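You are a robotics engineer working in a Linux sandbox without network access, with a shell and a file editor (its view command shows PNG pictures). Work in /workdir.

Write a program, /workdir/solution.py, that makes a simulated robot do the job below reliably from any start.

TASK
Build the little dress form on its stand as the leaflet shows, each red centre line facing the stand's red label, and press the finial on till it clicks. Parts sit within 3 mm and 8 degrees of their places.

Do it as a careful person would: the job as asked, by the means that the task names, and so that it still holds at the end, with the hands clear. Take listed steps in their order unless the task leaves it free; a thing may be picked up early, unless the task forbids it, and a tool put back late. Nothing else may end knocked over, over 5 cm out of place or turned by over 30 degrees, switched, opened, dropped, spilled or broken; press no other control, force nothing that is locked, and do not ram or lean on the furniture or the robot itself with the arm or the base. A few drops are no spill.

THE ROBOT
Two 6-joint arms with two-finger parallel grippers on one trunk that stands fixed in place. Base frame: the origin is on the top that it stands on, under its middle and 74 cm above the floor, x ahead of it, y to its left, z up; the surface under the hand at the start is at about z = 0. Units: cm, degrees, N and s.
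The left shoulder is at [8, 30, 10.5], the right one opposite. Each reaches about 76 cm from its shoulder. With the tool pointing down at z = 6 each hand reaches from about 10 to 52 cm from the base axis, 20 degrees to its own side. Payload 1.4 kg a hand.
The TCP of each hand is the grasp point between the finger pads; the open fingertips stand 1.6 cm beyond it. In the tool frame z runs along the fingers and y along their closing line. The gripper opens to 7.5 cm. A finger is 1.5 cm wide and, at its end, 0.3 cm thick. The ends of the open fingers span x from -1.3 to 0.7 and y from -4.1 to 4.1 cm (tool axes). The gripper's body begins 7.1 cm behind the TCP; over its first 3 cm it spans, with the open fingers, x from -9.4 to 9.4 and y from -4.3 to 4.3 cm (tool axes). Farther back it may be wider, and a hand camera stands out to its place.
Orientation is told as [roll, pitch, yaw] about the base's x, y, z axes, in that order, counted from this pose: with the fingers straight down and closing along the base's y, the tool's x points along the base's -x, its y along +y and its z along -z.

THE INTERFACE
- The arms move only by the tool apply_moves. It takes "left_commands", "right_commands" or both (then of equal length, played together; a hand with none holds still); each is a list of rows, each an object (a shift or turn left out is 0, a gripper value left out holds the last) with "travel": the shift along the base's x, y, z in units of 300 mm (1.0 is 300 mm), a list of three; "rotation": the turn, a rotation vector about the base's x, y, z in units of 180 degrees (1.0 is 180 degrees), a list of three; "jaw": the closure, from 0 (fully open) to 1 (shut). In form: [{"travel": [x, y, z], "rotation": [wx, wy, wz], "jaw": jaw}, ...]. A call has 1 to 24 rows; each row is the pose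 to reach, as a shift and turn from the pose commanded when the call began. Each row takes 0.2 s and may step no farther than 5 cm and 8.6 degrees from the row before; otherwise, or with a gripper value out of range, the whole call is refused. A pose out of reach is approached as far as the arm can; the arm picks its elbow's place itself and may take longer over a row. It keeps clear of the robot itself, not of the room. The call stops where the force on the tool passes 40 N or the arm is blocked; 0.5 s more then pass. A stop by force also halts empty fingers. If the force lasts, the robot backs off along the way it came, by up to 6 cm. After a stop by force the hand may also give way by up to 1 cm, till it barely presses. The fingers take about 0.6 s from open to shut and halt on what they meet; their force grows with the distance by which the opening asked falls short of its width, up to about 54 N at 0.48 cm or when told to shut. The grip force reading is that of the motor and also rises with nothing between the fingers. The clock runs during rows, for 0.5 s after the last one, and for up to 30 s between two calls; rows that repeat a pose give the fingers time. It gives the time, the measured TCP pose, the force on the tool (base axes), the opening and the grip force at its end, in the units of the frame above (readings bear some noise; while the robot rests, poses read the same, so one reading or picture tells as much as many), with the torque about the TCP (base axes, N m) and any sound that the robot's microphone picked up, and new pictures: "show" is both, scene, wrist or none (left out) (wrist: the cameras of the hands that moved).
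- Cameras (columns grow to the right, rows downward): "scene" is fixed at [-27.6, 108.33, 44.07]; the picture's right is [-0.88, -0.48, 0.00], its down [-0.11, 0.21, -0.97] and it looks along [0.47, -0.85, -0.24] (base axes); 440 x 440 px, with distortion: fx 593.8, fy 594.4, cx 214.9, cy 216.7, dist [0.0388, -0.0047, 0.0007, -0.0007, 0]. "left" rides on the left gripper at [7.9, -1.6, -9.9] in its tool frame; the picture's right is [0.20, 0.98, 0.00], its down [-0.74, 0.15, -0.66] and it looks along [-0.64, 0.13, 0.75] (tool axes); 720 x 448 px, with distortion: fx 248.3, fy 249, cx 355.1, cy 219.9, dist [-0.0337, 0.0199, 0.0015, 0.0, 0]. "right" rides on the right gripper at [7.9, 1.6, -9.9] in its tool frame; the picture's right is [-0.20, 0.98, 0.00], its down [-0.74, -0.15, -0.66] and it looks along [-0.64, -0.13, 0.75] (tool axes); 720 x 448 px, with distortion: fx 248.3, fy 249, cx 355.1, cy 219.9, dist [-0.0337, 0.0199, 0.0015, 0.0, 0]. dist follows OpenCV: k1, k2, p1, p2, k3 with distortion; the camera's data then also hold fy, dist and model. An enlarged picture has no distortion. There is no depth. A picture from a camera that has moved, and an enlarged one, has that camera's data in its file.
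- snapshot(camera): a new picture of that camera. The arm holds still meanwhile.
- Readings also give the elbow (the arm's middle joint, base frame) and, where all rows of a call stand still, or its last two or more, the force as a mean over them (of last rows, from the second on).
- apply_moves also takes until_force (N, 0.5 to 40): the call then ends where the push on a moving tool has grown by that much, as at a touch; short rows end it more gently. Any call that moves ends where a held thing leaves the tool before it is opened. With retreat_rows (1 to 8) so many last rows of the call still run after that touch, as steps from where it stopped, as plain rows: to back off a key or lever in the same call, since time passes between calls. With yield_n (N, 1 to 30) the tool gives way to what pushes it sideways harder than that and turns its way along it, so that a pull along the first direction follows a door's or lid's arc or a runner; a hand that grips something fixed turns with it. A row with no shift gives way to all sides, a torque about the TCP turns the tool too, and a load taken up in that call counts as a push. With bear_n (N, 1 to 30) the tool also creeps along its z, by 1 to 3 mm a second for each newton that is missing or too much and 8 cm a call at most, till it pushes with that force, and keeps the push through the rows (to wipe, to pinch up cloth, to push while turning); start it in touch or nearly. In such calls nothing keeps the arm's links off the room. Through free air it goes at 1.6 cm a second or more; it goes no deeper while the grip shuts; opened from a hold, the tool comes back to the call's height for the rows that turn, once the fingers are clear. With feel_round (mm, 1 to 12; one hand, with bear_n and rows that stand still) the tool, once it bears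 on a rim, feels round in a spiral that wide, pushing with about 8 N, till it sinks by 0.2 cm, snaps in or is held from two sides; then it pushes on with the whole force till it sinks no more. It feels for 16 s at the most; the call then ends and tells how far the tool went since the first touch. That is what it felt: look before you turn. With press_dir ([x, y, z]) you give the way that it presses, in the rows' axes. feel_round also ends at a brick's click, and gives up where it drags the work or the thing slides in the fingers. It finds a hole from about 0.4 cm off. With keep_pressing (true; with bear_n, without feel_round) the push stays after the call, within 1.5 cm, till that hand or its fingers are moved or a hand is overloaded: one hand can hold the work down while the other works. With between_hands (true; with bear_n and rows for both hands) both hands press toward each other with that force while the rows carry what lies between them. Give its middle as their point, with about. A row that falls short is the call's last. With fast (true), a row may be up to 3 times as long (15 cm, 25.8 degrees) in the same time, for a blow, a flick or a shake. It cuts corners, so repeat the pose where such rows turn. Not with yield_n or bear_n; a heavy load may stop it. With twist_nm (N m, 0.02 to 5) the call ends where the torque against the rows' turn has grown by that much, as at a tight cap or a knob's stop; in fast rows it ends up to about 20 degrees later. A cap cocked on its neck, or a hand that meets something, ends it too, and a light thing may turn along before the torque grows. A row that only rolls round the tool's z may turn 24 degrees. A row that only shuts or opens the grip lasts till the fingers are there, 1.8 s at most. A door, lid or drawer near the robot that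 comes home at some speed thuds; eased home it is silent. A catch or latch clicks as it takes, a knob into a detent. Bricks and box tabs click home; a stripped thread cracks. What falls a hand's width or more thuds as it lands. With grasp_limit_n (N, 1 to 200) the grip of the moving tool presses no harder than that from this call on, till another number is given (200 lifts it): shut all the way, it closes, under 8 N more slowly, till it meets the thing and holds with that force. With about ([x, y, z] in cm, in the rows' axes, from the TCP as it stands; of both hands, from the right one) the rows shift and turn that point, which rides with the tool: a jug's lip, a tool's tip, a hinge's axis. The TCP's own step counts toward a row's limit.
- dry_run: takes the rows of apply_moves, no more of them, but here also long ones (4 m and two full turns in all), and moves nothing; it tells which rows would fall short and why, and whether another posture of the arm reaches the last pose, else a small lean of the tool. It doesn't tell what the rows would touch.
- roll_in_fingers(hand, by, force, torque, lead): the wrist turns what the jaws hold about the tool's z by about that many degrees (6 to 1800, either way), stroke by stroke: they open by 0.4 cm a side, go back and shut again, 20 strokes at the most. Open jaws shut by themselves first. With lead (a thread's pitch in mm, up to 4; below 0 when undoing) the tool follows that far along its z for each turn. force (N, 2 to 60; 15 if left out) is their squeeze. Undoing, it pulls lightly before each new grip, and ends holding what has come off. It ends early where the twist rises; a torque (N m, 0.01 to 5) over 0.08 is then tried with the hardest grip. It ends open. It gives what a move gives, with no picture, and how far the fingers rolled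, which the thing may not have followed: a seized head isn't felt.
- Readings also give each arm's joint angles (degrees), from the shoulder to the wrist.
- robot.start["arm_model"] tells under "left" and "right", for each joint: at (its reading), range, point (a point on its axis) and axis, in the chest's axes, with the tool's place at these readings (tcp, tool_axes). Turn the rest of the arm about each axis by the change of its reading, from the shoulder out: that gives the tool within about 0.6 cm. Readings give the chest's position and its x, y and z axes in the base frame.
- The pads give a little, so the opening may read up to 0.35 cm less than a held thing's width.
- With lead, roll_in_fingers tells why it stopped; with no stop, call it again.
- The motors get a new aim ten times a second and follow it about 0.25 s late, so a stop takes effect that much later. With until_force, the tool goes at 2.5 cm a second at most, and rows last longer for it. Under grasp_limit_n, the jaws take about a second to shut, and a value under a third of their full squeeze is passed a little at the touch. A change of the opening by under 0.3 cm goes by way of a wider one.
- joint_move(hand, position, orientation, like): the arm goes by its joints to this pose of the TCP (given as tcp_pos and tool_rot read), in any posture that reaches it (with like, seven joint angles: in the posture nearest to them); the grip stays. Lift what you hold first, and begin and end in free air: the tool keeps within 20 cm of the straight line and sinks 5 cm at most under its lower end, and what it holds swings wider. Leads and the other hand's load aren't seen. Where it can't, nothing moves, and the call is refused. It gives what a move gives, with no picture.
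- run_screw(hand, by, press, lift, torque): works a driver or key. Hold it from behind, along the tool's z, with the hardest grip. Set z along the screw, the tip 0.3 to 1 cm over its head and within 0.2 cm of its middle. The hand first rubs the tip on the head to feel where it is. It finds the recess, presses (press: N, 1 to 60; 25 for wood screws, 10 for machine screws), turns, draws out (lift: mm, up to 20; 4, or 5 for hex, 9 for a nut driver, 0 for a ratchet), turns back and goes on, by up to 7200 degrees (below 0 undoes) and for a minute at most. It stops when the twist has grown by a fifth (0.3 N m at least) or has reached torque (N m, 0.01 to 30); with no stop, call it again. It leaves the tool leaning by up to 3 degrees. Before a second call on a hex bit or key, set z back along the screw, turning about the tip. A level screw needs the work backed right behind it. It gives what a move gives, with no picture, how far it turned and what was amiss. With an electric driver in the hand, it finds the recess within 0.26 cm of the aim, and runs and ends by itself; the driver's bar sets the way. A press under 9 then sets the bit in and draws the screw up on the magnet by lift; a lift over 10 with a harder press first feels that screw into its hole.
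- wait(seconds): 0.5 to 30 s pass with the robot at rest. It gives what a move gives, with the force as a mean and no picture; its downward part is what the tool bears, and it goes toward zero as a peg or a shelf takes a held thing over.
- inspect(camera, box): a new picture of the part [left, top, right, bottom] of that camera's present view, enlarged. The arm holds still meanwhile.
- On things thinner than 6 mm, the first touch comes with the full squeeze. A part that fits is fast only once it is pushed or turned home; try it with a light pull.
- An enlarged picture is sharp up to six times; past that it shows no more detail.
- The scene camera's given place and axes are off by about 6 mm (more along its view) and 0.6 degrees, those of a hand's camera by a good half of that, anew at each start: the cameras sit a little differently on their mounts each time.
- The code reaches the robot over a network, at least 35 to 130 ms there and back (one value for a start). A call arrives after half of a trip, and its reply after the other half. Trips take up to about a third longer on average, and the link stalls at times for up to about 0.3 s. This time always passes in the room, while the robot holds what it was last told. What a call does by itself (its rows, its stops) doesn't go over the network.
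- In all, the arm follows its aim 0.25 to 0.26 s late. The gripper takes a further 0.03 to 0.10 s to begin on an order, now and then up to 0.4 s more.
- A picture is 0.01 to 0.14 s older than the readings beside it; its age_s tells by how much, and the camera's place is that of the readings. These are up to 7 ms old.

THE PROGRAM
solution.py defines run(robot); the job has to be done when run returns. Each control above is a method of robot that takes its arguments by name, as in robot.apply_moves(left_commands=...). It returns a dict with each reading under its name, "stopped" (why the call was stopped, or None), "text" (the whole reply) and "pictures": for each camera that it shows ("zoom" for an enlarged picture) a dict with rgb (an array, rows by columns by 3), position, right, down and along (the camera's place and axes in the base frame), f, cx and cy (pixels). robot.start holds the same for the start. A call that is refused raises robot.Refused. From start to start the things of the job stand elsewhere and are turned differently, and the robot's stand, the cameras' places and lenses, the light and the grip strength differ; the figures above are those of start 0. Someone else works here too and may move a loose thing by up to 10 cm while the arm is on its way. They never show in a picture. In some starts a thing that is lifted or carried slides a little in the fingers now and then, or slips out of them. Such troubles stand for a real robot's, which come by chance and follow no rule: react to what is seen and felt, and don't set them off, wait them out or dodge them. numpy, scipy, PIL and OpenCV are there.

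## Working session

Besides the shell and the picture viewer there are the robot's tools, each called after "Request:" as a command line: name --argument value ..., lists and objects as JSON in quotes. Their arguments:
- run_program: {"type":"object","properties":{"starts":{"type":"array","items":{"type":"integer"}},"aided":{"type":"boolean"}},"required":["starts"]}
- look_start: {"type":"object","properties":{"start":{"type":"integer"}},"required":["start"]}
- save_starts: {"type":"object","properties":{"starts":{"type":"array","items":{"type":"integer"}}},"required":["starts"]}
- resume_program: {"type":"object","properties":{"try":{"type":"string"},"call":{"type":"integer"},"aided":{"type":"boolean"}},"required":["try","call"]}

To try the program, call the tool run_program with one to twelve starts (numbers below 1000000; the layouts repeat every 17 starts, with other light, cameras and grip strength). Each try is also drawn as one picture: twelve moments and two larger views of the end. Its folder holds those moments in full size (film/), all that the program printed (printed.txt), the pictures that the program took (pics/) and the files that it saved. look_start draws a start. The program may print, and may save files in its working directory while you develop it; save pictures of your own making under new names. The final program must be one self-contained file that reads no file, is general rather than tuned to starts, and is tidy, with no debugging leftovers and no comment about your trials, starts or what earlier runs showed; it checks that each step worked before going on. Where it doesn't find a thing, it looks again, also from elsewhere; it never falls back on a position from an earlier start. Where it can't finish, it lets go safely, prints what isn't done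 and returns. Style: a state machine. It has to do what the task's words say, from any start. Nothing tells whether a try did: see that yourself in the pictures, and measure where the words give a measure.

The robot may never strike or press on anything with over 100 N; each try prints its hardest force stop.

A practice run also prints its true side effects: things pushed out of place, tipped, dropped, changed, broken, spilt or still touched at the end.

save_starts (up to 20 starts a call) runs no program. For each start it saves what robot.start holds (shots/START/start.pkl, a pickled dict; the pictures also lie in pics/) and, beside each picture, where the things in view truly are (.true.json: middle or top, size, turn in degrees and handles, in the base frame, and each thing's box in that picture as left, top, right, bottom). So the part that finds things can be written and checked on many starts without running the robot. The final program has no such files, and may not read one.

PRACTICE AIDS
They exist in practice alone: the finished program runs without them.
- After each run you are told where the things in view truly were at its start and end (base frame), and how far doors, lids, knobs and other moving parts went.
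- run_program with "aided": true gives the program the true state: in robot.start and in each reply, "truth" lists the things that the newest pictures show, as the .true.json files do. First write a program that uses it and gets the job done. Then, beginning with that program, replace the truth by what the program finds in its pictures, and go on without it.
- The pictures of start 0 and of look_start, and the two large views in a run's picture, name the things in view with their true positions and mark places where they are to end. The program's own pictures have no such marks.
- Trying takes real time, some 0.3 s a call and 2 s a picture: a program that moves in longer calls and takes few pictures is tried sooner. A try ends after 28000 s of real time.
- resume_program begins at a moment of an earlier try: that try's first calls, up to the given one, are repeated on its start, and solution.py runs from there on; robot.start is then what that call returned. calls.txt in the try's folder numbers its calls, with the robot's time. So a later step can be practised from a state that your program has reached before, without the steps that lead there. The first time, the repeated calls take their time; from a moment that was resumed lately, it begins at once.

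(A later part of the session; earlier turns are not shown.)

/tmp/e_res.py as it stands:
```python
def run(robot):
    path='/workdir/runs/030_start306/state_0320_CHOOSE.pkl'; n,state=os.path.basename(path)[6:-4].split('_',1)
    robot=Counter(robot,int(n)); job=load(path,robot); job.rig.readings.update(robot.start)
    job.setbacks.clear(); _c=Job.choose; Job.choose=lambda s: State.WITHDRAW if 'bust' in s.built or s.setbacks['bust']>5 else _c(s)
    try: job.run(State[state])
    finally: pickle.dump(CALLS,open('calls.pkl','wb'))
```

```bash
cd /workdir; cat src/h_plan.py; cat src/d_parts.py
```

```text
# ---------------------------------------------------------------- the leaflet's steps

SQUARE, ROUND = range(0, 360, 90), range(0, 360, 15)


class Joint:
    """How a part sits on another: its seat there, the height over the seat at which it enters, and its mouth."""

    def __init__(self, base, seat, entry, mouth=(0, 0, 0), turns=(0,), hover=None):
        self.base, self.seat, self.entry = base, seat, entry
        self.mouth, self.turns, self.hover = np.array(mouth, float), turns, hover or entry + 1.8

    def seats(self, base):
        return [base @ self.seat @ pose(R=rz(turn)) for turn in self.turns]

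    def nearest_turn(self, base, at):
        turn = yaw_of(inverse(base @ self.seat) @ at)
        return turn if self.turns is ROUND else min(self.turns, key=lambda option: abs(wrap(option - turn)))

    def nearest_seat(self, base, at):
        return base @ self.seat @ pose(R=rz(self.nearest_turn(base, at)))

    def facing_front(self, base, at):
        """The same pose of a symmetric part, told with its front towards the front of the form."""
        return at @ pose(R=rz(-self.nearest_turn(base, at)))

    def offset(self, base, at):
        """How far the mouth is off sideways and over its seat, and by what angle the part is off."""
        seat = self.nearest_seat(base, at)
        miss = carry(inverse(seat) @ at, self.mouth) - self.mouth
        return np.hypot(*miss[:2]), miss[2], apart(at, seat)[1]


STEPS = {
    'pole': Joint('stand', pose([0, 0, 1.39]), 2.56, turns=SQUARE),
    'cage': Joint('pole', pose([0, 0, 4.6]), 2.76, (0, 0, 2.26), (0, 180), hover=6.82),
    'hip': Joint('pole', pose([0, 0, 7.58]), 2.03, hover=5.3),
    'waist': Joint('hip', pose([0, 0, 5.63]), 1.18),
    'bust': Joint('waist', pose([0, 0, 3.22]), 1.18, hover=5.3),
    'first arm': Joint('bust', pose([6.37, 0, -0.63]), 1.17, (-1.7, 0, 4.63)),
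    'second arm': Joint('bust', pose([-6.37, 0, -0.63], rz(180)), 1.17, (-1.7, 0, 4.63)),
    'neck': Joint('bust', pose([0, 0, 7.25]), 1.18),
    'plate': Joint('neck', pose([0, 0, 2.41]), 1.47, turns=ROUND),
    'finial': Joint('neck', pose([0, 0, 3.21]), 0.67, turns=ROUND),
}


def kind_of(name):
    return name.split()[-1]


# ---------------------------------------------------------------- choosing grips and viewpoints

# Where the fingers may take a part: from which height up to which, and the headings in the part's frame.
HOLDS = {
    'pole': (7.2, 9.5, SQUARE), 'cage': (1.5, 2.95, (0, 180)), 'hip': (1.0, 3.7, (0, 180)), 'waist': (3.35, 4.39, SQUARE),
    'bust': (1.4, 4.1, (0, 180)), 'arm': (3.2, 5.4, (0, 155, 167, 180, 193, 205)), 'neck': (0.9, 2.4, ROUND),
    'plate': (0.1, 0.8, ROUND), 'finial': (1.2, 2.6, ROUND),
}
AWKWARD_HOLDS = HOLDS | {
    'cage': (1.5, 2.95, [end + turn for end in (0, 180) for turn in range(-36, 37, 12)]),
    'hip': (5.74, 6.78, SQUARE), 'bust': (7.38, 8.4, SQUARE), 'arm': (3.2, 5.4, ROUND),
}
PAD = np.array([(x, 0, z) for z in np.arange(1.6, -3, -0.1) for x in np.arange(FINGER_FRONT, -0.56 - 0.9 * (1.6 - z), -0.115)])
FORM_ZONE = 14.5

# Where they may take a part that lies, to move it or stand it up: points between the pads, closing lines, the width at most.
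ACROSS, ALONG = [rz(turn) @ EY for turn in ROUND], [EZ, -EZ]
LYING_HOLDS = {
    'pole': [(np.outer((1.5, 4.6, 8.4), EZ), [EX, -EX, EY, -EY], 1.0)],
    'arm': [(np.outer((1.4, 3.4, 5.2), EZ), ACROSS, 3.2)],
    'neck': [([(0, 0, 1.6)], ACROSS, 3.4), (np.array(ACROSS[::3]) + 1.2 * EZ, ALONG, 2.5)],
    'finial': [([(0, 0, 2.05)], ACROSS, 2.4)],
    'hip': [([(0, 0, 6.4)], [EX, -EX], 2.4), ([(0, 1.45, 3), (0, -1.45, 3), (2.4, 0, 3), (-2.4, 0, 3)], ALONG, 5.7)],
    'waist': [([(0, 0, 4.0)], [EX, -EX], 2.4), ([(0, 1.45, 2), (0, -1.45, 2), (2.4, 0, 2), (-2.4, 0, 2)], ALONG, 3.3)],
    'bust': [([(0, 0, 8.0)], [EX, -EX], 1.4), ([(5.1, 0, 4.6), (-5.1, 0, 4.6)], ALONG, 1.2)],
    'cage': [([(0, 0, 2.6)], [EX, -EX, EY, -EY], 5.5), ([(0, 2, 1.5), (0, -2, 1.5)], ALONG, 3.0)],
}

# How far a part may lean when it is let go, and still rock back onto its foot.
SAFE_LEAN = {'neck': 24, 'finial': 14, 'hip': 20, 'waist': 24, 'bust': 12, 'cage': 24}


def width_in(shape, grip):
    """The width of what lies between the pads, and its middle along the closing line."""
    x, y, z = carry(inverse(grip), shape.skin).T
    across = y[(x < FINGER_FRONT + 0.1) & (z < 1.6) & (x > -0.65 - 0.9 * (1.6 - z))]
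    return (np.ptp(across), (across.max() + across.min()) / 2) if len(across) else (0.0, 0.0)


@functools.cache
def grips(kind, awkward):
    """Tool poses in the part's frame that hold it, with the part's width there and what speaks against each."""
    low, high, headings = (AWKWARD_HOLDS if awkward else HOLDS)[kind]
    reach = 0.45 if kind == 'arm' or awkward and kind == 'pole' else 0.7 if awkward and kind != 'cage' else np.inf
    found = []
    for heading in headings:
        for tilt in range(-45, 91, 5) if awkward else range(-10, 61, 5):
            touch = PAD @ aim(0, tilt).T
            lowest = touch[:, 2].min()
            ahead = touch[touch[:, 2] < lowest + high - low, 0]
            at = pose(rz(heading) @ [-max(ahead.mean(), ahead.max() - reach), 0, low - lowest], aim(heading, tilt))
            askew = (kind in ('arm', 'cage')) * min(3, (wrap(2 * heading) / (70 if awkward and kind == 'arm' else 30)) ** 2)
            for T in [at] + [at @ pose(R=rz(180))] * (tilt > 60):
                width, middle = width_in(SHAPES[kind], T)
                if width < min(FULL_GAP - 0.7, width_in(SHAPES[kind], at)[0] + 0.3):
                    found.append((T @ pose(middle * EY), width, abs(tilt - 10) / 40 + askew))
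    return found


def lying_grips(part):
    """Grips from above for a part as it lies, told like the others."""
    back, floor, found = inverse(part.pose), carry(part.pose, part.shape.skin)[:, 2].min(), []
    for points, lines, most_width in LYING_HOLDS.get(part.kind, ()):
        for point, line in itertools.product(carry(part.pose, points), lines @ part.pose[:3, :3].T):
            for tilt in range(-40, 49, 8) if abs(line[2]) < 0.46 else ():
                R = rz(np.degrees(np.arctan2(-line[0], line[1]))) @ rx(np.degrees(np.arcsin(line[2]))) @ aim(0, tilt)
                T = pose(point - 1.15 * R[:, 2], R)
                too_low = floor + 0.15 - carry(T, PAD)[:, 2].min() + abs(line[2]) * (most_width / 2 + 1.4)
                grip = back @ lifted(T, max(0, too_low))
                width, middle = width_in(part.shape, grip)
                if too_low < 0.3 and 0.8 < width < most_width and comes_in(part.shape, grip @ pose(middle * EY), width):
                    found.append((grip @ pose(middle * EY), width, abs(tilt) / 40 + 2 * abs(line[2]) + 3 * max(0, too_low)))
    return found


def opening_for(width):
    return min(FULL_GAP, width + (2.2 if width < 4 else 1.3))


def is_lying(at):
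    return lean_of(at) > 25


def backed_off(T, distance, at):
    """The hand some way from a grip on a part at that pose: straight up, or along the fingers where the part lies and may overhang."""
    return T @ pose(-distance * EZ) if is_lying(at) else lifted(T, distance)


def comes_in(shape, grip, width):
    """Whether the open hand gets to a grip along its fingers without touching the part."""
    hand, skin = gripper_shape('left', round(opening_for(width), 1), 0.0, False), carry(inverse(grip), shape.skin)
    return all(hand.gap(skin + distance * EZ).min() > 0.04 for distance in (0, 1, 2.5))


def rise_over(kind, at):
    """How far the hand goes up over a part that rests at that pose."""
    skin = SHAPES[kind].skin
    return max(3.5, np.ptp(skin @ at[2, :3]) + 1.2 if is_lying(at) else min(6, skin[:, 2].max() - HOLDS[kind][0] + 1.7))


def strain(arm, poses):
    """A rough cost of working at each of the poses; infinite where they are out of reach."""
    q = joints_for(arm.hand, poses) - arm.model.errors[:6]
    spare = joint_room(q)
    cost = np.maximum(0, 12 - spare) / 6 + np.maximum(0, 50 - q[..., 2]) / 20 + np.abs(q[..., 4] - 90) / 90
    return np.where(spare > 2, cost, np.inf)


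def crowding(arm, poses, tower):
    """A rough cost of working close to the mast or to the half-built form, or of reaching past them."""
    foot = TURRET[:2] * [1, SIDE[arm.hand]]
    tip, camera, knuckle = ((poses @ point)[..., :2] for point in ([0, 0, 0, 1], [9, 0, -11, 1], [-HAND_OFFSET, 0, -HAND, 1]))
    points = np.stack([tip, camera] + [foot + (knuckle - foot) * t for t in (0.55, 0.7, 0.85, 1, 1.1)])
    to_mast, to_tower = (np.linalg.norm(points - place, axis=-1).min(0) for place in (0, tower[:2]))
    return np.maximum(0, 12 - to_mast) / 3 + np.maximum(0, 15 - to_tower) * np.clip((tower[2] - 7) / 30, 0, 0.5)


def is_grounded(poses):
    """Whether fingertips or camera would be under the table, or the fingers would close up and down."""
    corners = np.array([[0, 0, 1.6, 1], [10, 0, -8.5, 1], [-9.8, 0, -6.2, 1]])
    return ((poses[..., 2, :] @ corners.T).min(-1) < 0) | (np.abs(poses[..., 2, 1]) > 0.46)


class Leg:
    """One pick and place."""

    def __init__(self, arm, grip, width, goal, final):
        self.arm, self.grip, self.width, self.goal, self.final = arm, grip, width, goal, final


class Planner:
    def __init__(self, rig):
        self.rig, self.room = rig, rig.room
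        self.parked = {hand: Posture(hand, joints_for(hand, parked(hand)), FULL_GAP) for hand in HANDS}
        self.shunned = []

    def is_clear(self, arm, T, gap, margin=WORK_MARGIN, other=None, **details):
        """Whether the arm reaches a pose with room to spare; the other arm is taken as parked unless it is given."""
        other = other or self.parked[OTHER[arm.hand]]
        return arm.can_reach(T) and self.room.clearance(arm.hand, joints_for(arm.hand, T), gap, other=other, **details) > margin

    def can_handle(self, arm, part, at, grip, width, rise):
        """Whether the hand, open or shut on the part, can come and go with the part at that pose."""
        T = at @ grip
        way = [lifted(T, h) for h in (0, rise / 2, rise)] + [backed_off(T, h, at) for h in (rise / 2, rise) if is_lying(at)]
        return (all(self.is_clear(arm, step, opening_for(width), ignore=[part]) for step in way)
                and all(self.is_clear(arm, lifted(T, h), width, 0.1 + 0.1 * h, ignore=[part]) for h in (0, 0.9, 1.8)))

    def shun(self, arm, T):
        """Has later plans avoid working at that pose."""
        self.shunned.append((arm, T))

    def next_leg(self, part, joint, seats, detour, keep_off):
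        """The best way to a seat, or at the extra cost of a detour, to a place on the board that leads there."""
        spots, tower = self.free_spots(part, keep_off), seats[0][:3, 3]
        turns = [rz(yaw) for yaw in range(0, 360, 20)]
        stops = [pose(spot, turn) for spot in spots for turn in (turns[:1] if part.kind == 'plate' else turns)]
        for choices in self.choices(part):
            leg = self.first_leg(part, choices, seats, joint.hover, stops, detour, tower)
            if leg:
                return leg
        if not (is_lying(part.pose) or self.rig.holder):
            return None

        def spread_out(attitude):
            return [at for turn in turns for at in resting(self.room, part.kind, turn @ attitude, spots)]

        attitude, choices = part.pose[:3, :3], choices + lying_grips(part) * (not self.rig.holder)
        righting = spin_vector(turn_between(attitude[:, 2], EZ))
        leaning = spin(righting - unit(righting) * np.radians(SAFE_LEAN.get(part.kind, 0))) @ attitude
        rests = spread_out(attitude)
        leg = self.first_leg(part, choices, stops + spread_out(leaning) * (part.kind in SAFE_LEAN), None, rests, max(0, detour), tower)
        return leg or self.rig.holder and self.first_leg(part, choices, rests, None, [], 0, tower)

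    def choices(self, part):
        """The lists of grips to try one after the other: the usual ones, then also the awkward ones; or the present hold."""
        usual, holder = grips(part.kind, False), self.rig.holder
        if holder:
            return [usual + [(inverse(holder.load.pose), holder.gap, 0)]]
        widened = usual + [(grip, width, dislike) for grip, width, dislike in grips(part.kind, True)
                           if not is_grounded(part.pose @ grip) and comes_in(part.shape, grip, width)]
        return [widened] if is_lying(part.pose) else [usual, widened]

    def first_leg(self, part, choices, goals, hover, stops, detour, tower):
        """The first leg of the cheapest way to one of the goals, straight or by a stop. Goals with a hover are seats."""
        (poses, widths, dislike), holder = map(np.array, zip(*choices)), self.rig.holder
        arms, places, first_stop = list(self.rig.arms.values()), np.array([part.pose, *goals, *stops]), 1 + len(goals)
        are_seats = [hover is not None and 0 < i < first_stop for i in range(len(places))]
        rises = [hover if is_seat else rise_over(part.kind, at) for is_seat, at in zip(are_seats, places)]
        costs = np.zeros((len(places), 2, len(poses)), 'f4')
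        for (i, at), (a, arm) in itertools.product(enumerate(places), enumerate(arms)):
            work = at @ poses
            effort = np.where(is_grounded(work), np.inf, np.maximum(strain(arm, work), strain(arm, lifted(work, rises[i]))))
            costs[i, a] = 2 * effort + dislike if are_seats[i] else effort + crowding(arm, work, tower) + dislike / 2
            costs[i, a] += lean_of(at) / 10 * (0 < i < first_stop)
            for T in (T for shunner, T in self.shunned if shunner is arm):
                costs[i, a] += 5 * ((np.abs(work - T)[:, :3] / [0.25, 0.25, 0.25, 2.5]).max((1, 2)) < 1)
        if holder:
            costs[0] = np.inf
            costs[0, arms.index(holder), -1] = 0

        @functools.cache
        def works(i, a, g):
            return i == 0 and holder or self.can_handle(arms[a], part, places[i], poses[g], widths[g], rises[i])

        def best(table):
            return np.unravel_index(table.argmin(), table.shape)

        for _ in range(1500):
            placing, resting_costs = costs[1:first_stop].min(0), costs[first_stop:]
            staged = np.r_[(resting_costs + costs[0]).min((1, 2)) + (resting_costs + placing).min((1, 2)), np.inf]
            direct = (costs[0] + placing).min() if detour > -np.inf else np.inf
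            if min(direct, staged.min()) == np.inf:
                break
            stop = 0 if direct < np.inf and direct - detour <= staged.min() else first_stop + staged.argmin()
            last = best(costs[stop] + placing)
            visits = [(1 + costs[(slice(1, first_stop), *last)].argmin(), *last), (stop, *last)]
            if stop:
                visits += [(i, *best(costs[0] + costs[stop])) for i in (stop, 0)]
            blocked = next((visit for visit in visits[::-1] if not works(*visit)), None)
            if blocked is None:
                goal, a, g = visits[-2]
                return Leg(arms[a], poses[g], widths[g], places[goal], are_seats[goal])
            costs[blocked] = np.inf
        return None

    def free_spots(self, part, keep_off):
        """Places on the board with room round them, well away from the given ones."""
        spots = carry(self.room.board, [(x, y, BOARD_TOP) for x in np.arange(-14, 13, 5.0) for y in np.arange(-30, 31, 5.0)])
        spots = spots[cdist(spots[:, :2], np.array(keep_off)[:, :2]).min(1) > FORM_ZONE + 1]
        reach = part.shape.radius if is_lying(part.pose) else np.linalg.norm(part.shape.skin[:, :2], axis=1).max()
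        points = np.concatenate([carry(thing.pose, thing.shape.skin[::4]) for thing in self.room.things if thing is not part])
        room = np.minimum(cdist(spots[:, :2], points[:, :2]).min(1), self.room.inside_board(spots) + 3) - reach
        return spots[room >= np.clip(np.sort(room)[-15], 1.5, 4.5)]

    @staticmethod
    def views_of(arm, target, distances, tilts=(5, 20, 35, 50, 65), angles=(28, 12)):
        """Tool poses from which the camera has the target in the free part of its picture."""
        turns = np.array([aim(heading, tilt) for heading in range(-180, 180, 15) for tilt in tilts])
        poses = []
        for distance, angle in itertools.product(distances, np.radians(angles)):
            seen = carry(arm.model.eye, distance * np.array([0, -np.sin(angle), np.cos(angle)]))
            T = np.tile(np.eye(4), (len(turns), 1, 1))
            T[:, :3, :3], T[:, :3, 3] = turns, target - turns @ seen
            poses.append(T)
        return np.concatenate(poses)

    def viewpoints(self, arm, points, works, subjects):
        """Poses from which the arm sees the points well, across the view of the other, which works at the given poses."""
        target, holder = points.mean(0), arm.other
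        poses = self.views_of(arm, target, (19, 22, 26, 31, 38))
        rays = (poses @ arm.model.eye)[:, :3, 3] - target
        cost = strain(arm, poses) / 2 + np.linalg.norm(rays, axis=1) / 10
        cost += np.abs(np.degrees(np.arcsin(unit(rays)[:, 2])) - 15) / 25
        cost += np.maximum(0, np.nan_to_num(joints_for(arm.hand, poses)[:, 0]) - 55) / 20
        cost += 4 * (unit(rays[:, :2]) @ unit((carry(works[0], holder.model.eye[:3, 3]) - target)[:2])) ** 2
        screens = [thing for thing in self.room.things if thing not in subjects] + [holder.screen(False).moved(works[0])]
        others, found = [holder.posture(T) for T in works], []
        for i in np.argsort(cost)[:600]:
            if np.isinf(cost[i]) or sum(total < cost[i] for total, _ in found) >= 6:
                break
            if all(self.is_clear(arm, poses[i], arm.gap, margin, other, above=OVER_PARTS - 1)
                   for other, margin in zip(others, (TRAVEL_MARGIN + 0.4, 1.0, 1.0))):
                shot = Shot(arm.anchor.lens, poses[i] @ arm.model.eye, None, screens=[arm.screen(True).moved(poses[i])])
                found.append((cost[i] + 8 * (1 - shot.sees(points, screens).mean()), i))
        return [poses[i] for _, i in sorted(found)[:6]]

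# ---------------------------------------------------------------- the kit's parts
# A part's frame has its origin in the middle of its foot, x across its width and its front towards -y.

def turned(rows, paint, rims=(True, True)):
    return Loft([(z, r, r, r) for z, r in rows], paint, rims=rims)


def section(rows, band, tenon, socket, solids=(), lines=()):
    """A cloth section with its red centre line, its black tape, the tenon on top and the socket below."""
    body = Loft(rows, CLOTH, 2.43)
    marks = [CentreLine(body), Wires([body.girth(band) * [1.005, 1.008, 1]], (0, 0, 0.085), BLACK),
             opening(*socket, 0, -1, CLOTH)]
    return Shape([body, box(*tenon, rows[-1][0], rows[-1][0] + 1.17, WOOD), *solids], marks + list(lines))


def neck_shape():
    body = Loft([(z, a, b, b) for z, a, b in
                 [(0, 1.65, 1.43), (0.29, 1.5, 1.4), (0.72, 1.42, 1.37), (1.45, 1.33, 1.33), (2.41, 1.31, 1.31)]], CLOTH)
    pin = turned([(2.41, 0.3), (3.71, 0.3), (3.87, 0.18)], METAL, (False, True))
    return Shape([body, pin], [CentreLine(body), opening(0.725, 0.475, 0, -1, CLOTH)])


def arm_shape():
    body = Loft([(z, a, b, b, x) for z, a, b, x in
                 [(0, 1.06, 1.15, 0.11), (2, 1.11, 1.22, 0.045), (3.5, 1.13, 1.275, 0), (5, 1.13, 1.335, -0.02),
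                  (6, 1.13, 1.36, -0.05), (6.5, 1.03, 1.275, -0.17), (6.9, 0.81, 1.06, -0.33), (7.1, 0.54, 0.67, -0.5),
                  (7.2, 0.24, 0.25, -0.5)]], CLOTH, rims=(True, False))
    return Shape([body, box(0.465, 0.495, 5.84, 6.06, METAL, -1.365), box(0.13, 0.485, 4.63, 5.84, METAL, -1.7)])


def cage_shape():
    around = np.linspace(0, 2 * np.pi, 17)
    low, high = (np.c_[4.1 * np.cos(around), 2.55 * np.sin(around), np.full(17, z)] for z in (0.23, 2.8))
    wires = [Wires([low, high], 0.14, SHINY), Wires([(low[i], high[i]) for i in range(0, 16, 2)], 0.11, METAL),
             Wires([([0, 0, 2.78], high[i]) for i in range(0, 16, 4)], 0.13, SHINY)]
    holes = [opening(0.525, 0.525, 2.95, 1, METAL), opening(0.525, 0.525, 2.26, -1, METAL)]
    return Shape([box(1.105, 1.105, 2.26, 2.95, METAL)], wires + holes,
                 bulk=[Loft([(0.05, 4.25, 2.7, 2.7), (2.95, 4.25, 2.7, 2.7)], METAL)])


SHAPES = {
    'stand': Shape([Loft([(0, 5.8, 4.62, 4.62), (0.73, 5.8, 4.65, 4.65), (1.3, 5.28, 4.08, 4.08)], DARK, 2.95, (True, False)),
                    box(0.985, 0.985, 1.3, 3.95, DARK)],
                   [opening(0.52, 0.52, 3.95, 1, DARK), box(2.26, 0.74, 1.31, 1.32, RED, 0, -3.21).edges[0]]),
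    'holder': Shape([box(2, 2, 0, 2.17, WOOD)], [opening(0.6, 0.6, 2.17, 1, WOOD)]),
    'pole': Shape([box(0.473, 0.473, 0, 6.3, METAL), box(0.89, 0.89, 6.3, 6.78, METAL), box(0.473, 0.473, 6.78, 9.6, METAL)]),
    'cage': cage_shape(),
    'hip': section([(0, 4.31, 2.67, 2.75), (0.56, 4.43, 2.72, 2.88), (1.13, 4.49, 2.73, 2.98), (2.25, 4.49, 2.69, 3.04),
                    (2.81, 4.48, 2.67, 3.06), (3.38, 4.43, 2.62, 3.03), (3.94, 4.3, 2.57, 2.88), (4.5, 4.13, 2.53, 2.71),
                    (5.06, 3.9, 2.47, 2.53), (5.63, 3.66, 2.39, 2.36)], 2.21, (1.18, 0.575), (0.525, 0.525)),
    'waist': section([(0, 3.66, 2.39, 2.36), (0.55, 3.46, 2.33, 2.23), (1.06, 3.26, 2.26, 2.11), (1.61, 3.17, 2.22, 2.06),
                      (2.16, 3.21, 2.26, 2.09), (2.67, 3.3, 2.33, 2.15), (3.22, 3.41, 2.42, 2.21)],
                     1.61, (1.18, 0.575), (1.225, 0.625)),
    'bust': section([(0, 3.41, 2.41, 2.21), (0.73, 3.59, 2.7, 2.3), (1.45, 3.78, 3.0, 2.38), (2.03, 3.88, 3.23, 2.45),
                     (2.61, 3.99, 3.36, 2.49), (3.19, 4.1, 3.31, 2.51), (3.77, 4.2, 3.03, 2.51), (4.35, 4.26, 2.77, 2.5),
                     (4.93, 4.31, 2.43, 2.39), (5.44, 4.34, 2.15, 2.27), (5.95, 4.02, 1.89, 2.05), (6.38, 3.36, 1.68, 1.81),
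                     (6.82, 2.32, 1.5, 1.56), (7.25, 1.58, 1.38, 1.39)], 2.72, (0.67, 0.43), (1.225, 0.625),
                    [box(0.42, 0.793, 4.06, 5.205, METAL, x) for x in (-4.68, 4.68)],
                    [opening(0.192, 0.55, 5.205, 1, METAL, x) for x in (-4.67, 4.67)]),
    'arm': arm_shape(),
    'neck': neck_shape(),
    'plate': Shape([turned([(0, 1.505), (0.8, 1.505)], METAL)], [bore(0.415, 0, -1, METAL), bore(0.415, 0.8, 1, METAL)]),
    'finial': Shape([turned([(0, 0.9), (0.8, 0.905), (1.1, 0.65), (1.52, 1.06), (1.68, 1.16), (2.42, 1.145), (2.62, 0.99),
                             (3.02, 0.25)], WOOD, (True, False))], [bore(0.41, 0, -1, WOOD)]),
}

# Height, back edge, and the inner and outer face of a finger, in the tool's frame.
FINGER = [(1.6, -0.55, 0.0, 0.27), (-0.7, -2.6, 0.06, 0.69), (-3.3, -5.0, 0.25, 1.69), (-5.2, -9.8, 0.3, 2.6), (-6.4, -9.8, 0.3, 2.6)]
FINGER_FRONT = 0.6


def finger_blocks(gap, levels, swell=0.0):
    def drawn(P):
        return (np.abs(P[:, 2:] - [level[0] for level in FINGER[1:]]) > 0.01).all(1)
    return [Block([(x, side * (gap / 2 + y), z + swell) for z, back, inner, outer in pair
                   for x in (back - swell, FINGER_FRONT + swell) for y in (inner - swell, outer + swell)], BLACK, drawn)
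            for side in (-1, 1) for pair in zip(levels, levels[1:])]


@functools.lru_cache(maxsize=200)
def gripper_shape(hand, gap, swell=0.0, camera=True):
    body = [box(5.7, 5.4, -8.8, -6.2, BLACK, -4.2), box(4.2, 3.2, -12.5, -8.8, BLACK, -5.4), box(3.2, 3.2, -18, -12.5, BLACK, -4.4)]
    stalk = [box(5.7, 1.5, -13, -8.5, BLACK, 4.4, -1.6 * SIDE[hand])] if camera else []
    return Shape(finger_blocks(gap, FINGER, swell) + body + stalk)
```

```bash
cd /workdir; cat src/l_job.py
```

```text
# ---------------------------------------------------------------- the job

MOST_SETBACKS = 14
MOST_LEGS = 70

# How far a part may be measured off sideways, in height and in angle: at the right height its joint centres it.
SEATED = np.array([0.45, 0.27, 15.0])


class State(enum.Enum):
    SURVEY = enum.auto()
    SEARCH = enum.auto()
    CHOOSE = enum.auto()
    FETCH = enum.auto()
    SET_DOWN = enum.auto()
    PRESENT = enum.auto()
    LINE_UP = enum.auto()
    ENTER = enum.auto()
    SEAT = enum.auto()
    PRESS = enum.auto()
    RELEASE = enum.auto()
    CHECK = enum.auto()
    AUDIT = enum.auto()
    RECOVER = enum.auto()
    PUT_AWAY = enum.auto()
    LOWER = enum.auto()
    WITHDRAW = enum.auto()
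    END = enum.auto()


# Once the job is over, a setback only leads on to the next way of getting clear.
WAY_OUT = {State.PUT_AWAY: State.LOWER, State.LOWER: State.WITHDRAW, State.WITHDRAW: State.END}


class Job:
    """The state machine: each state is the method of that name, which returns the next state."""

    def __init__(self, robot):
        self.rig = Rig(robot)
        self.room = self.rig.room
        self.planner = Planner(self.rig)
        self.eyes = Eyes(self.planner)
        self.parts = self.eyes.parts
        self.built = {}
        self.name = self.leg = self.seated = self.held = self.trouble = None
        self.setbacks = collections.Counter()
        self.legs = self.attempts = 0
        self.clicked = False

    def run(self, state=State.SURVEY):
        while state is not State.END:
            log('STATE', state, self)
            try:
                state = getattr(self, state.name.lower())()
            except (Trouble, self.rig.robot.Refused, ValueError, LookupError, cv2.error) as trouble:
                log('TROUBLE', trouble)
                self.trouble = trouble
                self.setbacks[self.name] += 1
                hopeless = self.setbacks[self.name] > MOST_SETBACKS + 3
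                state = WAY_OUT.get(state, State.END if self.room.board is None else State.PUT_AWAY if hopeless else State.RECOVER)
        self.report()

    def report(self):
        undone = [name for name in STEPS if name not in self.built]
        if undone:
            print(f"Not done: {', '.join(undone)} not in place ({self.trouble}).")
        elif not self.clicked:
            print('The form is built, but the finial was not heard to click.')
        else:
            print('The form is built and the finial has clicked.')

    @property
    def arm(self):
        return self.leg.arm

    @property
    def joint(self):
        return STEPS[self.name]

    @property
    def base(self):
        return self.parts[self.joint.base]

    def place_of(self, name):
        """The pose that a part has in the form, or will have."""
        if name == 'stand' or name in self.built:
            return self.parts[name].pose
        return self.place_of(STEPS[name].base) @ STEPS[name].seat

    def lose(self, *names):
        for name in names:
            self.eyes.forget(name)
            self.built.pop(name, None)
        return State.SEARCH

    # ---- finding

    def survey(self):
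        tools = self.eyes.survey(self.eyes.calibrate())
        if self.eyes.missing:
            self.eyes.search(self.room.board[:3, 3], 45, 3, tools)
        if all(name in self.parts for name in ('first arm', 'second arm')):
            arms = sorted((self.parts['first arm'], self.parts['second arm']), key=lambda part: part.pose[1, 3])
            self.parts['first arm'], self.parts['second arm'] = arms
        return State.CHOOSE

    def search(self):
        """Looks for what is missing, first round where it was, then all over the table."""
        self.setbacks[self.name] += 1
        missing = self.eyes.missing
        for name in missing:
            if name not in self.parts and name in self.eyes.last_seen:
                self.eyes.search(self.eyes.last_seen[name].middle, 15, 3)
        if self.eyes.missing:
            self.eyes.search(self.room.board[:3, 3], 50, 6)
        if 'stand' in missing and 'stand' in self.parts:
            for name, on_stand in self.built.items():
                self.parts[name].pose = self.parts['stand'].pose @ on_stand
        if self.eyes.missing:
            self.setbacks[self.name] += 3
            raise Trouble(f"{', '.join(self.eyes.missing)} not found")
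        return State.CHOOSE

    # ---- moving parts

    def plan(self, name, detour, keep_off=()):
        """Sets the next leg for a part; False if there is none."""
        joint, keep_off = STEPS[name], [self.parts[other].middle for other in ('stand', *keep_off)]
        leg = self.planner.next_leg(self.parts[name], joint, joint.seats(self.place_of(joint.base)), detour, keep_off)
        if leg:
            self.name, self.leg = name, leg
        log('   plan', name, detour, leg)
        return bool(leg)

    def choose(self):
        """Decides which part goes where next: to its seat, to a better place on the board, or out of the way."""
        self.legs += 1
        if self.legs > MOST_LEGS or self.setbacks[self.name] > MOST_SETBACKS:
            return State.PUT_AWAY
        if self.eyes.missing:
            return State.SEARCH
        loose = [name for name in STEPS if name not in self.built]
        if not loose:
            return State.AUDIT
        if self.rig.holder:
            self.parts[self.name].pose = self.arm.carried().pose
            if self.plan(self.name, 4 if self.name == loose[0] and self.attempts < 6 else -np.inf):
                return State.PRESENT if self.leg.final else State.SET_DOWN
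            raise Trouble(f'there is no place for the {self.name}')

        def distance(name, *others):
            return min(np.linalg.norm((self.parts[name].middle - self.parts[other].middle)[:2]) for other in others)

        for name in loose[1:]:
            if name not in ('cage', 'hip', 'waist') and distance(name, 'stand') < FORM_ZONE and self.plan(name, -np.inf):
                return State.FETCH
        staged = self.name == loose[0] and self.leg and not self.leg.final
        if self.plan(loose[0], 99 if staged else 4):
            return State.FETCH
        self.setbacks[self.name] += 1
        for name in sorted(loose[1:], key=lambda other: distance(other, loose[0], 'stand')):
            if distance(name, loose[0], 'stand') < FORM_ZONE and self.plan(name, -np.inf, loose[:1]):
                return State.FETCH
        self.lose(loose[0])
        raise Trouble(f'there is no way to take the {loose[0]}')

    def go(self, T):
        """Takes the working arm to a pose, or has later plans avoid that pose."""
        self.rig.park(self.arm.other)
        if not self.arm.travel(T):
            self.planner.shun(self.arm, self.leg.goal @ self.leg.grip if self.arm.load else self.parts[self.name].pose @ self.leg.grip)
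            raise Trouble(f'there is no way for the {self.arm.hand} arm')
        self.rig.pause()
        return self.eyes.check_round(self.arm.snapshot())

    def fetch(self):
        arm, leg, part = self.arm, self.leg, self.parts[self.name]
        believed, rise = part.pose, rise_over(part.kind, part.pose)
        arm.open_to(opening_for(leg.width))
        gone = self.go(backed_off(believed @ leg.grip, rise, believed))
        error = None if gone else self.eyes.confirm(part, arm)
        if error is None:
            return self.lose(*gone or [self.name])
        if (np.array(apart(part.pose, believed)) > [0.6, 7]).any():
            return State.CHOOSE
        grip = error @ part.pose @ leg.grip
        close_by = backed_off(grip, 2.5 if is_lying(believed) else 1.2, believed)
        arm.slide(close_by, 1.0, until_force=20)
        arm.settle(close_by, 0.1, until_force=20)
        arm.slide(grip, 0.6, until_force=20)
        arm.settle(grip, 0.06, until_force=20)
        log('   at', difference(arm.tool, grip)[3:], arm.force)
        if apart(arm.tool, grip)[0] < 0.35:
            arm.open_to(0)
            log('   gap', arm.gap, leg.width)
            if -0.5 < arm.gap - leg.width < 0.35:
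                self.room.things.remove(part)
                arm.load, self.attempts = part.moved(inverse(leg.grip)), 0
                arm.slide(lifted(arm.tool, rise), 1.0)
                return State.PRESENT if leg.final else State.SET_DOWN
            arm.open_to(opening_for(leg.width))
        arm.slide(backed_off(arm.tool, rise, believed), 1.0)
        self.planner.shun(arm, grip)
        raise Trouble(f'the fingers missed the {self.name}')

    def has_slid(self, rise):
        """Whether the part lies so differently in the fingers that the leg has to be planned anew."""
        grip = inverse(self.arm.load.pose)
        if self.leg.final:
            grip = inverse(self.leg.goal) @ self.joint.nearest_seat(self.base.pose, self.arm.carried().pose) @ grip
        distance, angle = apart(grip, self.leg.grip)
        log('   slid', '%.2f %.1f' % (distance, angle))
        return (distance > 0.3 or angle > 5) and (angle > 35 or not self.planner.can_handle(
            self.arm, None, self.leg.goal, grip, self.leg.width, rise))

    def set_down(self):
        arm, leg, part = self.arm, self.leg, self.parts[self.name]
        rise = rise_over(part.kind, leg.goal)
        gone = self.go(lifted(leg.goal @ inverse(arm.load.pose), rise))
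        if gone:
            return self.lose(*gone)
        error = self.eyes.measure_load(arm, [arm.zoom(points_of(arm.carried()))])
        if self.has_slid(rise):
            return State.CHOOSE
        down = (np.eye(4) if error is None else error) @ leg.goal @ inverse(arm.load.pose)
        arm.slide(lifted(down, 0.9), 1.0, until_force=15)
        for _ in range(3):
            arm.slide(lifted(down, -0.1), 0.3, until_force=12)
            log('   down', difference(arm.tool, down)[3:], arm.force)
            if arm.tool[2, 3] < down[2, 3] + 0.08 or arm.force[2] > 4:
                break
        rocked_back = leg.goal if is_lying(leg.goal) else pose([*leg.goal[:2, 3], BOARD_TOP], rz(yaw_of(leg.goal)))
        part.pose = shifted(rocked_back, (arm.tool - down)[:3, 3] * [1, 1, 0])
        self.let_go(rise)
        arm.snapshot()
        return State.CHOOSE if self.eyes.confirm(part, arm) is not None else self.lose(self.name)

    def let_go(self, rise):
        self.arm.load = None
        self.room.things.append(self.parts[self.name])
        self.arm.open_to(opening_for(self.leg.width))
        self.arm.slide(backed_off(self.arm.tool, rise, self.leg.goal), 0.8)
        self.rig.pause()

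    # ---- joining parts

    def target(self, height):
        """The pose of the hand that has the part at this height over its seat."""
        return lifted(self.seated, height)

    def off(self):
        """Where the held part is by the readings, from its seat."""
        return (self.arm.tool - self.seated)[:3, 3]

    def zooms(self, part):
        near = points_of(self.base)
        near = near[np.linalg.norm(near - carry(part.pose, self.joint.mouth), axis=1) < 7 + self.joint.hover / 2]
        return [arm.zoom(np.r_[points_of(part), near]) for arm in (self.arm, self.arm.other)]

    def sight(self):
        """Finds the held part and its base with both cameras; tells the error of the arm's pose, or None."""
        self.rig.pause()
        shots = self.zooms(self.arm.carried())
        error = self.eyes.measure_load(self.arm, shots, self.base)
        if self.joint.base == 'pole':  # too thin to show its turn, which in its square socket is that of the stand
            self.base.pose = turned_like(self.base.pose, self.parts['stand'].pose)
        if error is not None:
            self.held = self.arm.load.moved(inverse(error) @ self.arm.carried().pose)
            log('   sight', np.round(self.joint.offset(self.base.pose, self.held.pose), 2), 'base %.2f' % support(self.base, shots, [*self.room.things, self.held])[0], self.arm.force)
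        return error, shots

    def take_aim(self):
        """Aims the free part anew at its seat; tells how far it is off sideways, in height and in angle."""
        error, shots = self.sight()
        if error is None:
            self.attempts += 3
            raise Trouble(f'the {self.name} does not show in the fingers')
        if support(self.base, shots, [*self.room.things, self.held])[0] < 0.3:
            self.attempts += 3
            self.lose('stand' if self.setbacks[self.name] < 6 else self.joint.base)
            raise Trouble(f'the {self.joint.base} has moved')
        if self.has_slid(self.joint.hover):
            raise Trouble(f'the {self.name} has slid in the fingers')
        self.leg.goal = self.joint.nearest_seat(self.base.pose, self.held.pose)
        self.leg.grip = inverse(self.arm.load.pose)
        self.seated = error @ self.leg.goal @ self.leg.grip
        return self.joint.offset(self.base.pose, self.held.pose)

    def gauge(self):
        """How high the entered part is over its seat. The base gives way to it, so the aim is kept but for its height."""
        resting_pose = self.base.pose
        if self.sight()[0] is not None:
            self.seated[2, 3] = self.arm.tool[2, 3] - self.joint.offset(self.base.pose, self.held.pose)[1]
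        self.base.pose = resting_pose
        return self.off()[2]

    def present(self):
        """Brings the part over its seat, and the other hand's camera to where it sees the joint."""
        arm, joint = self.arm, self.joint
        seated = self.leg.goal @ inverse(arm.load.pose)
        gone = self.go(lifted(seated, joint.hover))
        if gone:
            return self.lose(*gone)
        entering = arm.load.moved(lifted(self.leg.goal, joint.entry + 0.5))
        points = np.r_[points_of(entering, 7), points_of(self.base, 7)]
        points = points[np.linalg.norm(points - carry(entering.pose, joint.mouth), axis=1) < 5]
        works = [lifted(seated, height) for height in (joint.hover, 0, joint.hover + 2)]
        views = self.planner.viewpoints(arm.other, points, works, [self.parts[name] for name in ('stand', *self.built)])
        self.eyes.look_from(arm.other, views[self.attempts // 3:] + views)
        self.take_aim()
        return State.LINE_UP

    def line_up(self):
        """Brings the part's mouth right over the opening."""
        arm, entry = self.arm, self.joint.entry
        arm.slide(self.target(max(self.off()[2], entry + 0.8)), 0.4)
        arm.slide(self.target(entry + 0.8), 0.4, until_force=15)
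        for _ in range(3):
            for _ in range(3):
                arm.slide(self.target(entry + 0.35), 0.3, until_force=15)
                log('   settle', self.off(), arm.force)
                if np.hypot(*self.off()[:2]) < 0.05 or self.off()[2] > entry + 0.75:
                    break
            aside, _, angle = self.take_aim()
            if aside < 0.25 and angle < 4:
                break
        if aside > 0.06:
            arm.slide(self.target(entry + 0.25), 0.3, until_force=15)
        return State.ENTER

    def push(self, height, force):
        self.arm.slide(self.target(height), 0.12, until_force=force)
        log('   push %.2f' % height, self.off(), self.arm.force)

    def enter(self):
        """Lowers the part into the opening, with a light push if it sticks; after a miss it aims a little to one side."""
        entry, hanging = self.joint.entry, max(0, self.arm.force[2])
        self.seated = shifted(self.seated, rz(137 * self.attempts) @ EX * min(0.12, 0.04 * max(0, self.attempts - 1)))
        for pushes_left in range(5, -1, -1):
            self.push(entry - 0.4, 12)
            stuck = not pushes_left or self.arm.force[2] - hanging > (3 if self.joint.mouth[0] else 7)
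            if (stuck or self.off()[2] < entry - 0.23) and self.gauge() < entry - 0.18:
                return State.PRESS if self.name == 'finial' else State.SEAT
            if stuck:
                break
        return self.back_off()

    def back_off(self):
        self.attempts += 1
        self.arm.slide(lifted(self.arm.tool, max(1.0, self.joint.entry + 1 - self.off()[2])), 0.3)
        if self.attempts % 3:
            self.take_aim()
            return State.LINE_UP
        raise Trouble(f'the {self.name} does not go in')

    def seat(self):
        """Pushes the part home. One that sticks well inside is let go to settle, as pulling it out would lift its base."""
        for height in (self.joint.entry / 3, 0.05):
            self.push(height, 12)
        for _ in range(3):
            self.push(-0.15, 20)
            if self.gauge() < 0.12 or self.arm.force[2] > 15:
                break
        return State.RELEASE if self.off()[2] < self.joint.entry - 0.5 else self.back_off()

    def press(self):
        """Presses the finial on until it clicks."""
        self.rig.heard = ''
        for height in (0.22, 0.05, *[-0.2] * 10):
            self.push(height, 20)
            self.clicked = any(sound in self.rig.heard for sound in ('snap', 'click'))
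            if self.clicked or self.arm.force[2] > 28:
                break
        return State.RELEASE if self.clicked or self.gauge() < 0.1 else self.back_off()

    def release(self):
        arm = self.arm
        self.parts[self.name].pose = self.joint.facing_front(self.base.pose, lifted(self.leg.goal, max(0, self.off()[2])))
        for _ in range(4):
            arm.slide(lifted(arm.tool, 0.1), 0.1)
            log('   eased', self.off(), arm.force)
            if arm.force[2] < 3:
                break
        self.let_go(self.joint.hover)
        return State.CHECK

    def offset_seen(self, name, shots):
        """How far the pictures have a part off its seat; None if they don't show it there."""
        part, joint = self.parts[name], STEPS[name]
        base = self.parts[joint.base]
        starts = [(part.pose, 0.5), (joint.nearest_seat(base.pose, part.pose), 0.8), (part.pose, 1.2)]
        if self.eyes.refit(part, shots, starts, lambda _, reach: spread(5 * reach, 0.4 * reach), base) <= PRESENT:
            return None
        log('   check', name, np.round(joint.offset(base.pose, part.pose), 2), part)
        return np.abs(joint.offset(base.pose, part.pose))

    def check(self):
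        """Looks whether the part sits in its place without the hand."""
        part = self.parts[self.name]
        offset = self.offset_seen(self.name, self.zooms(part))
        if offset is None:
            return self.lose(self.name)
        if (offset < SEATED).all() or self.name == 'finial' and self.clicked:
            part.pose = self.joint.facing_front(self.base.pose, part.pose)
            self.built[self.name] = inverse(self.parts['stand'].pose) @ part.pose
            return State.CHOOSE
        raise Trouble(f'the {self.name} does not sit in its place')

    # ---- ending

    def audit(self):
        """Looks once more at the form's arms, which hang free and could have been brushed by a later step."""
        for name in ('first arm', 'second arm'):
            points, bust = points_of(self.parts[name]), self.parts['bust']
            arm = self.rig.arms['left' if points[0, 1] > bust.middle[1] else 'right']
            self.rig.park(arm.other)
            if self.eyes.look_from(arm, self.planner.viewpoints(arm, points, [arm.other.tool], [self.parts[name]])):
                offset = self.offset_seen(name, [arm.zoom(np.r_[points, points_of(bust)])])
                if offset is None:
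                    return self.lose(name)
                if (offset > 2 * SEATED).any():
                    del self.built[name]
                    return State.CHOOSE
        return State.WITHDRAW

    def recover(self):
        """Gets clear after a setback, and takes stock of a part that has left the fingers."""
        if self.leg and self.arm.has_dropped():
            part = self.parts[self.name]
            part.pose, self.arm.load = self.arm.carried().pose, None
            near_seat = self.leg.final and apart(part.pose, self.leg.goal)[0] < self.joint.hover + 1
            self.arm.raise_by(3.0)
            if not near_seat:
                return self.lose(self.name)
            self.room.things.append(part)
            self.arm.open_to(opening_for(self.leg.width))
            self.rig.pause()
            return State.CHECK
        if self.leg and self.arm.load and self.leg.final:
            height = self.arm.carried().pose[2, 3] - self.leg.goal[2, 3]
            self.arm.raise_by(np.clip(self.joint.hover - height, 0, self.joint.hover))
        self.rig.pause()
        return State.CHOOSE

    def put_away(self):
        """Sets a part that is still held down on the board."""
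        if self.rig.holder and self.plan(self.name, -np.inf):
            self.set_down()
        return State.LOWER

    def lower(self):
        """Where a part is held even now, lowers it until it rests on something, and lets go."""
        arm = self.rig.holder
        if arm:
            height, arm.load = points_of(arm.carried())[:, 2].min(), None
            arm.slide(lifted(arm.tool, -height), 0.5, until_force=8)
            arm.open_to(opening_for(self.leg.width))
            arm.raise_by(5.0)
        return State.WITHDRAW

    def withdraw(self):
        for arm in self.rig.arms.values():
            self.rig.park(arm)
        return State.END


def run(robot):
    Job(robot).run()
```

```bash
cd /workdir; cat t25.py; cat fake.py | head -120; cat res.sh; cat brief.sh
```

```text
# offline run of the state machine with ideal perception
exec(open('/workdir/fake.py').read())
exec(open('xlib.py').read()); PICS=False
VERBOSE=os.environ.get('V')
_log=log
def log(tag,*a):
    if tag=='STATE': JOB[0]=a[1]
    if VERBOSE: _log(tag,*a)
    elif tag=='TROUBLE': _log(tag,*a)
    elif tag.strip()=='plan': print('  ',a[0],a[1],fmt(a[2]),'%.1f'%time.process_time())
    elif 'viewpoint' in tag: print(tag,*a)
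LYING={}
if os.path.exists('lying.pkl'): LYING=pickle.load(open('lying.pkl','rb'))
def survey(self):
    room=self.room; T=self.rig.robot.truth
    room.board=pose([t['centre'][:2]+[0] for t in T if 'board' in t['name']][0]); th=[]
    for t in T:
        k=tkind(t)
        if k:
            at=truth_pose(k,t)
            if t['tilt']>45: at=LYING.get(N%17,resting(room,k,rz(t['yaw'])@attitudes(k)[0],np.array([t['centre']]))[0])
            th.append(Thing(k,SHAPES[k],at))
        if k=='pole': th.append(Thing('holder',SHAPES['holder'],truth_pose(k,t)))
    th.sort(key=lambda t:t.pose[1,3]); room.things=list(th)
    for name in KIT:
        c=[t for t in th if t.kind==kind_of(name)]
        if c: th.remove(c[0])
        else: c=[Thing(kind_of(name),SHAPES[kind_of(name)],np.eye(4))]; c[0].pose=pose(self.planner.free_spots(c[0],[room.board[:3,3]])[0]); room.things+=c; print('   invented',name)
        self.parts[name]=c[0]
    room.unseen=0
    for h,a in self.rig.arms.items():
        a.anchor=a.shot_of(Lens(self.rig.robot.start['pictures'][h]),a.model.camera(a.motors),spread(1,1)); a.follow([joints_for(h,x,9) for x in (a.tool,lifted(a.tool@pose(R=ry(-22)),6),lookout(h,0))])
    HOOK(self)
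    return State.CHOOSE
HOOK=lambda job:None
Job.survey=survey
Arm.snapshot=lambda self:None
Arm.zoom=lambda self,p:None
Eyes.check_round=lambda self,s:[]
Eyes.confirm=lambda self,t,a:np.eye(4)
Eyes.measure_load=lambda self,*a:np.eye(4)
def refit(self,part,shots,starts,*a): part.pose=starts[1][0]; return 1
Eyes.refit=refit
support=lambda *a:(1,100)
_open=Arm.open_to
Arm.open_to=lambda self,g:_open(self,g or JOB[0].leg.width)
def press(self): self.push(0,10); self.clicked=True; return State.RELEASE
Job.press=press
Job.seat=lambda self:(self.push(0,10),State.RELEASE)[1]
def play(n):
    global N; N=n
    print('--- layout',n); t0=time.process_time(); robot=Fake(n); job=Job(robot); job.run(); print('   legs',job.legs,'clock %.0f calls %d cpu %.0f'%(robot.clock,robot.n,time.process_time()-t0)); return job
if __name__=='__main__':
    for n in map(int,sys.argv[1:]): play(n)
exec(open('/workdir/dev.py').read())
import json
class Fake:
    """kinematic stand-in for planning tests"""
    def __init__(self,n):
        st=pickle.load(open('/workdir/shots/%d/start.pkl'%n,'rb')); self.start=st; self.rd={k:v for k,v in st.items()}
        T={}
        for c in ['scene','left','right']:
            for t in json.load(open(f'/workdir/shots/{n}/pics/000_{c}.true.json'))['things']: T[(t['name'],tuple(t['centre']))]=t
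        self.truth=list(T.values()); self.clock=0; self.n=0
    def apply_moves(self,**k):
        self.n+=1
        for h in HANDS:
            rows=k.get(h+'_commands')
            if not rows: continue
            T0=read_pose(self.rd,h); prev=np.zeros(6); assert len(rows)<=24
            for r in rows:
                d=np.r_[np.array(r.get('rotation',[0,0,0]))*np.pi,np.array(r.get('travel',[0,0,0]))*30]
                dd=apart(nudged(T0,d),nudged(T0,prev)); assert dd[0]<=5 and dd[1]<=8.6,dd; prev=d
                q=joints_for(h,nudged(T0,d),9)
                if joint_room(q)<0: print('   !! joint limit',q)
                if 'jaw' in r: self.rd[h+'_finger_gap']=7.5*(1-r['jaw'])
            T=nudged(T0,prev); self.rd[h+'_tcp_pos']=T[:3,3].tolist(); self.rd[h+'_tool_rot']=Rotation.from_matrix(T[:3,:3]@FINGERS_DOWN).as_euler('xyz',degrees=True).tolist()
            self.clock+=.2*len(rows)+.5
        return dict(self.rd,stopped=None)
    def wait(self,seconds): self.n+=1; return dict(self.rd,stopped=None)
    def snapshot(self,camera): self.n+=1; return dict(self.rd,stopped=None)
    class Refused(Exception): pass
#!/bin/bash
# res.sh state.pkl : solution.py that goes on from a saved state
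cat > /tmp/e_res.py <<F
def run(robot):
    path='/workdir/$1'; n,state=os.path.basename(path)[6:-4].split('_',1)
    robot=Counter(robot,int(n)); job=load(path,robot); job.rig.readings.update(robot.start)
    $2
    try: job.run(State[state])
    finally: pickle.dump(CALLS,open('calls.pkl','wb'))
F
./mk.sh /tmp/e_res.py
#!/bin/bash
f=$1/log.txt; [ -f $f ] || f=$1/printed.txt
grep -E "found|plan |TROUBLE|stopped|extra|check |SEARCH|no viewpoint|Not done|built|Traceback|Error|== (RECOVER|WITHDRAW)" $f | cut -c1-${2:-175}
```

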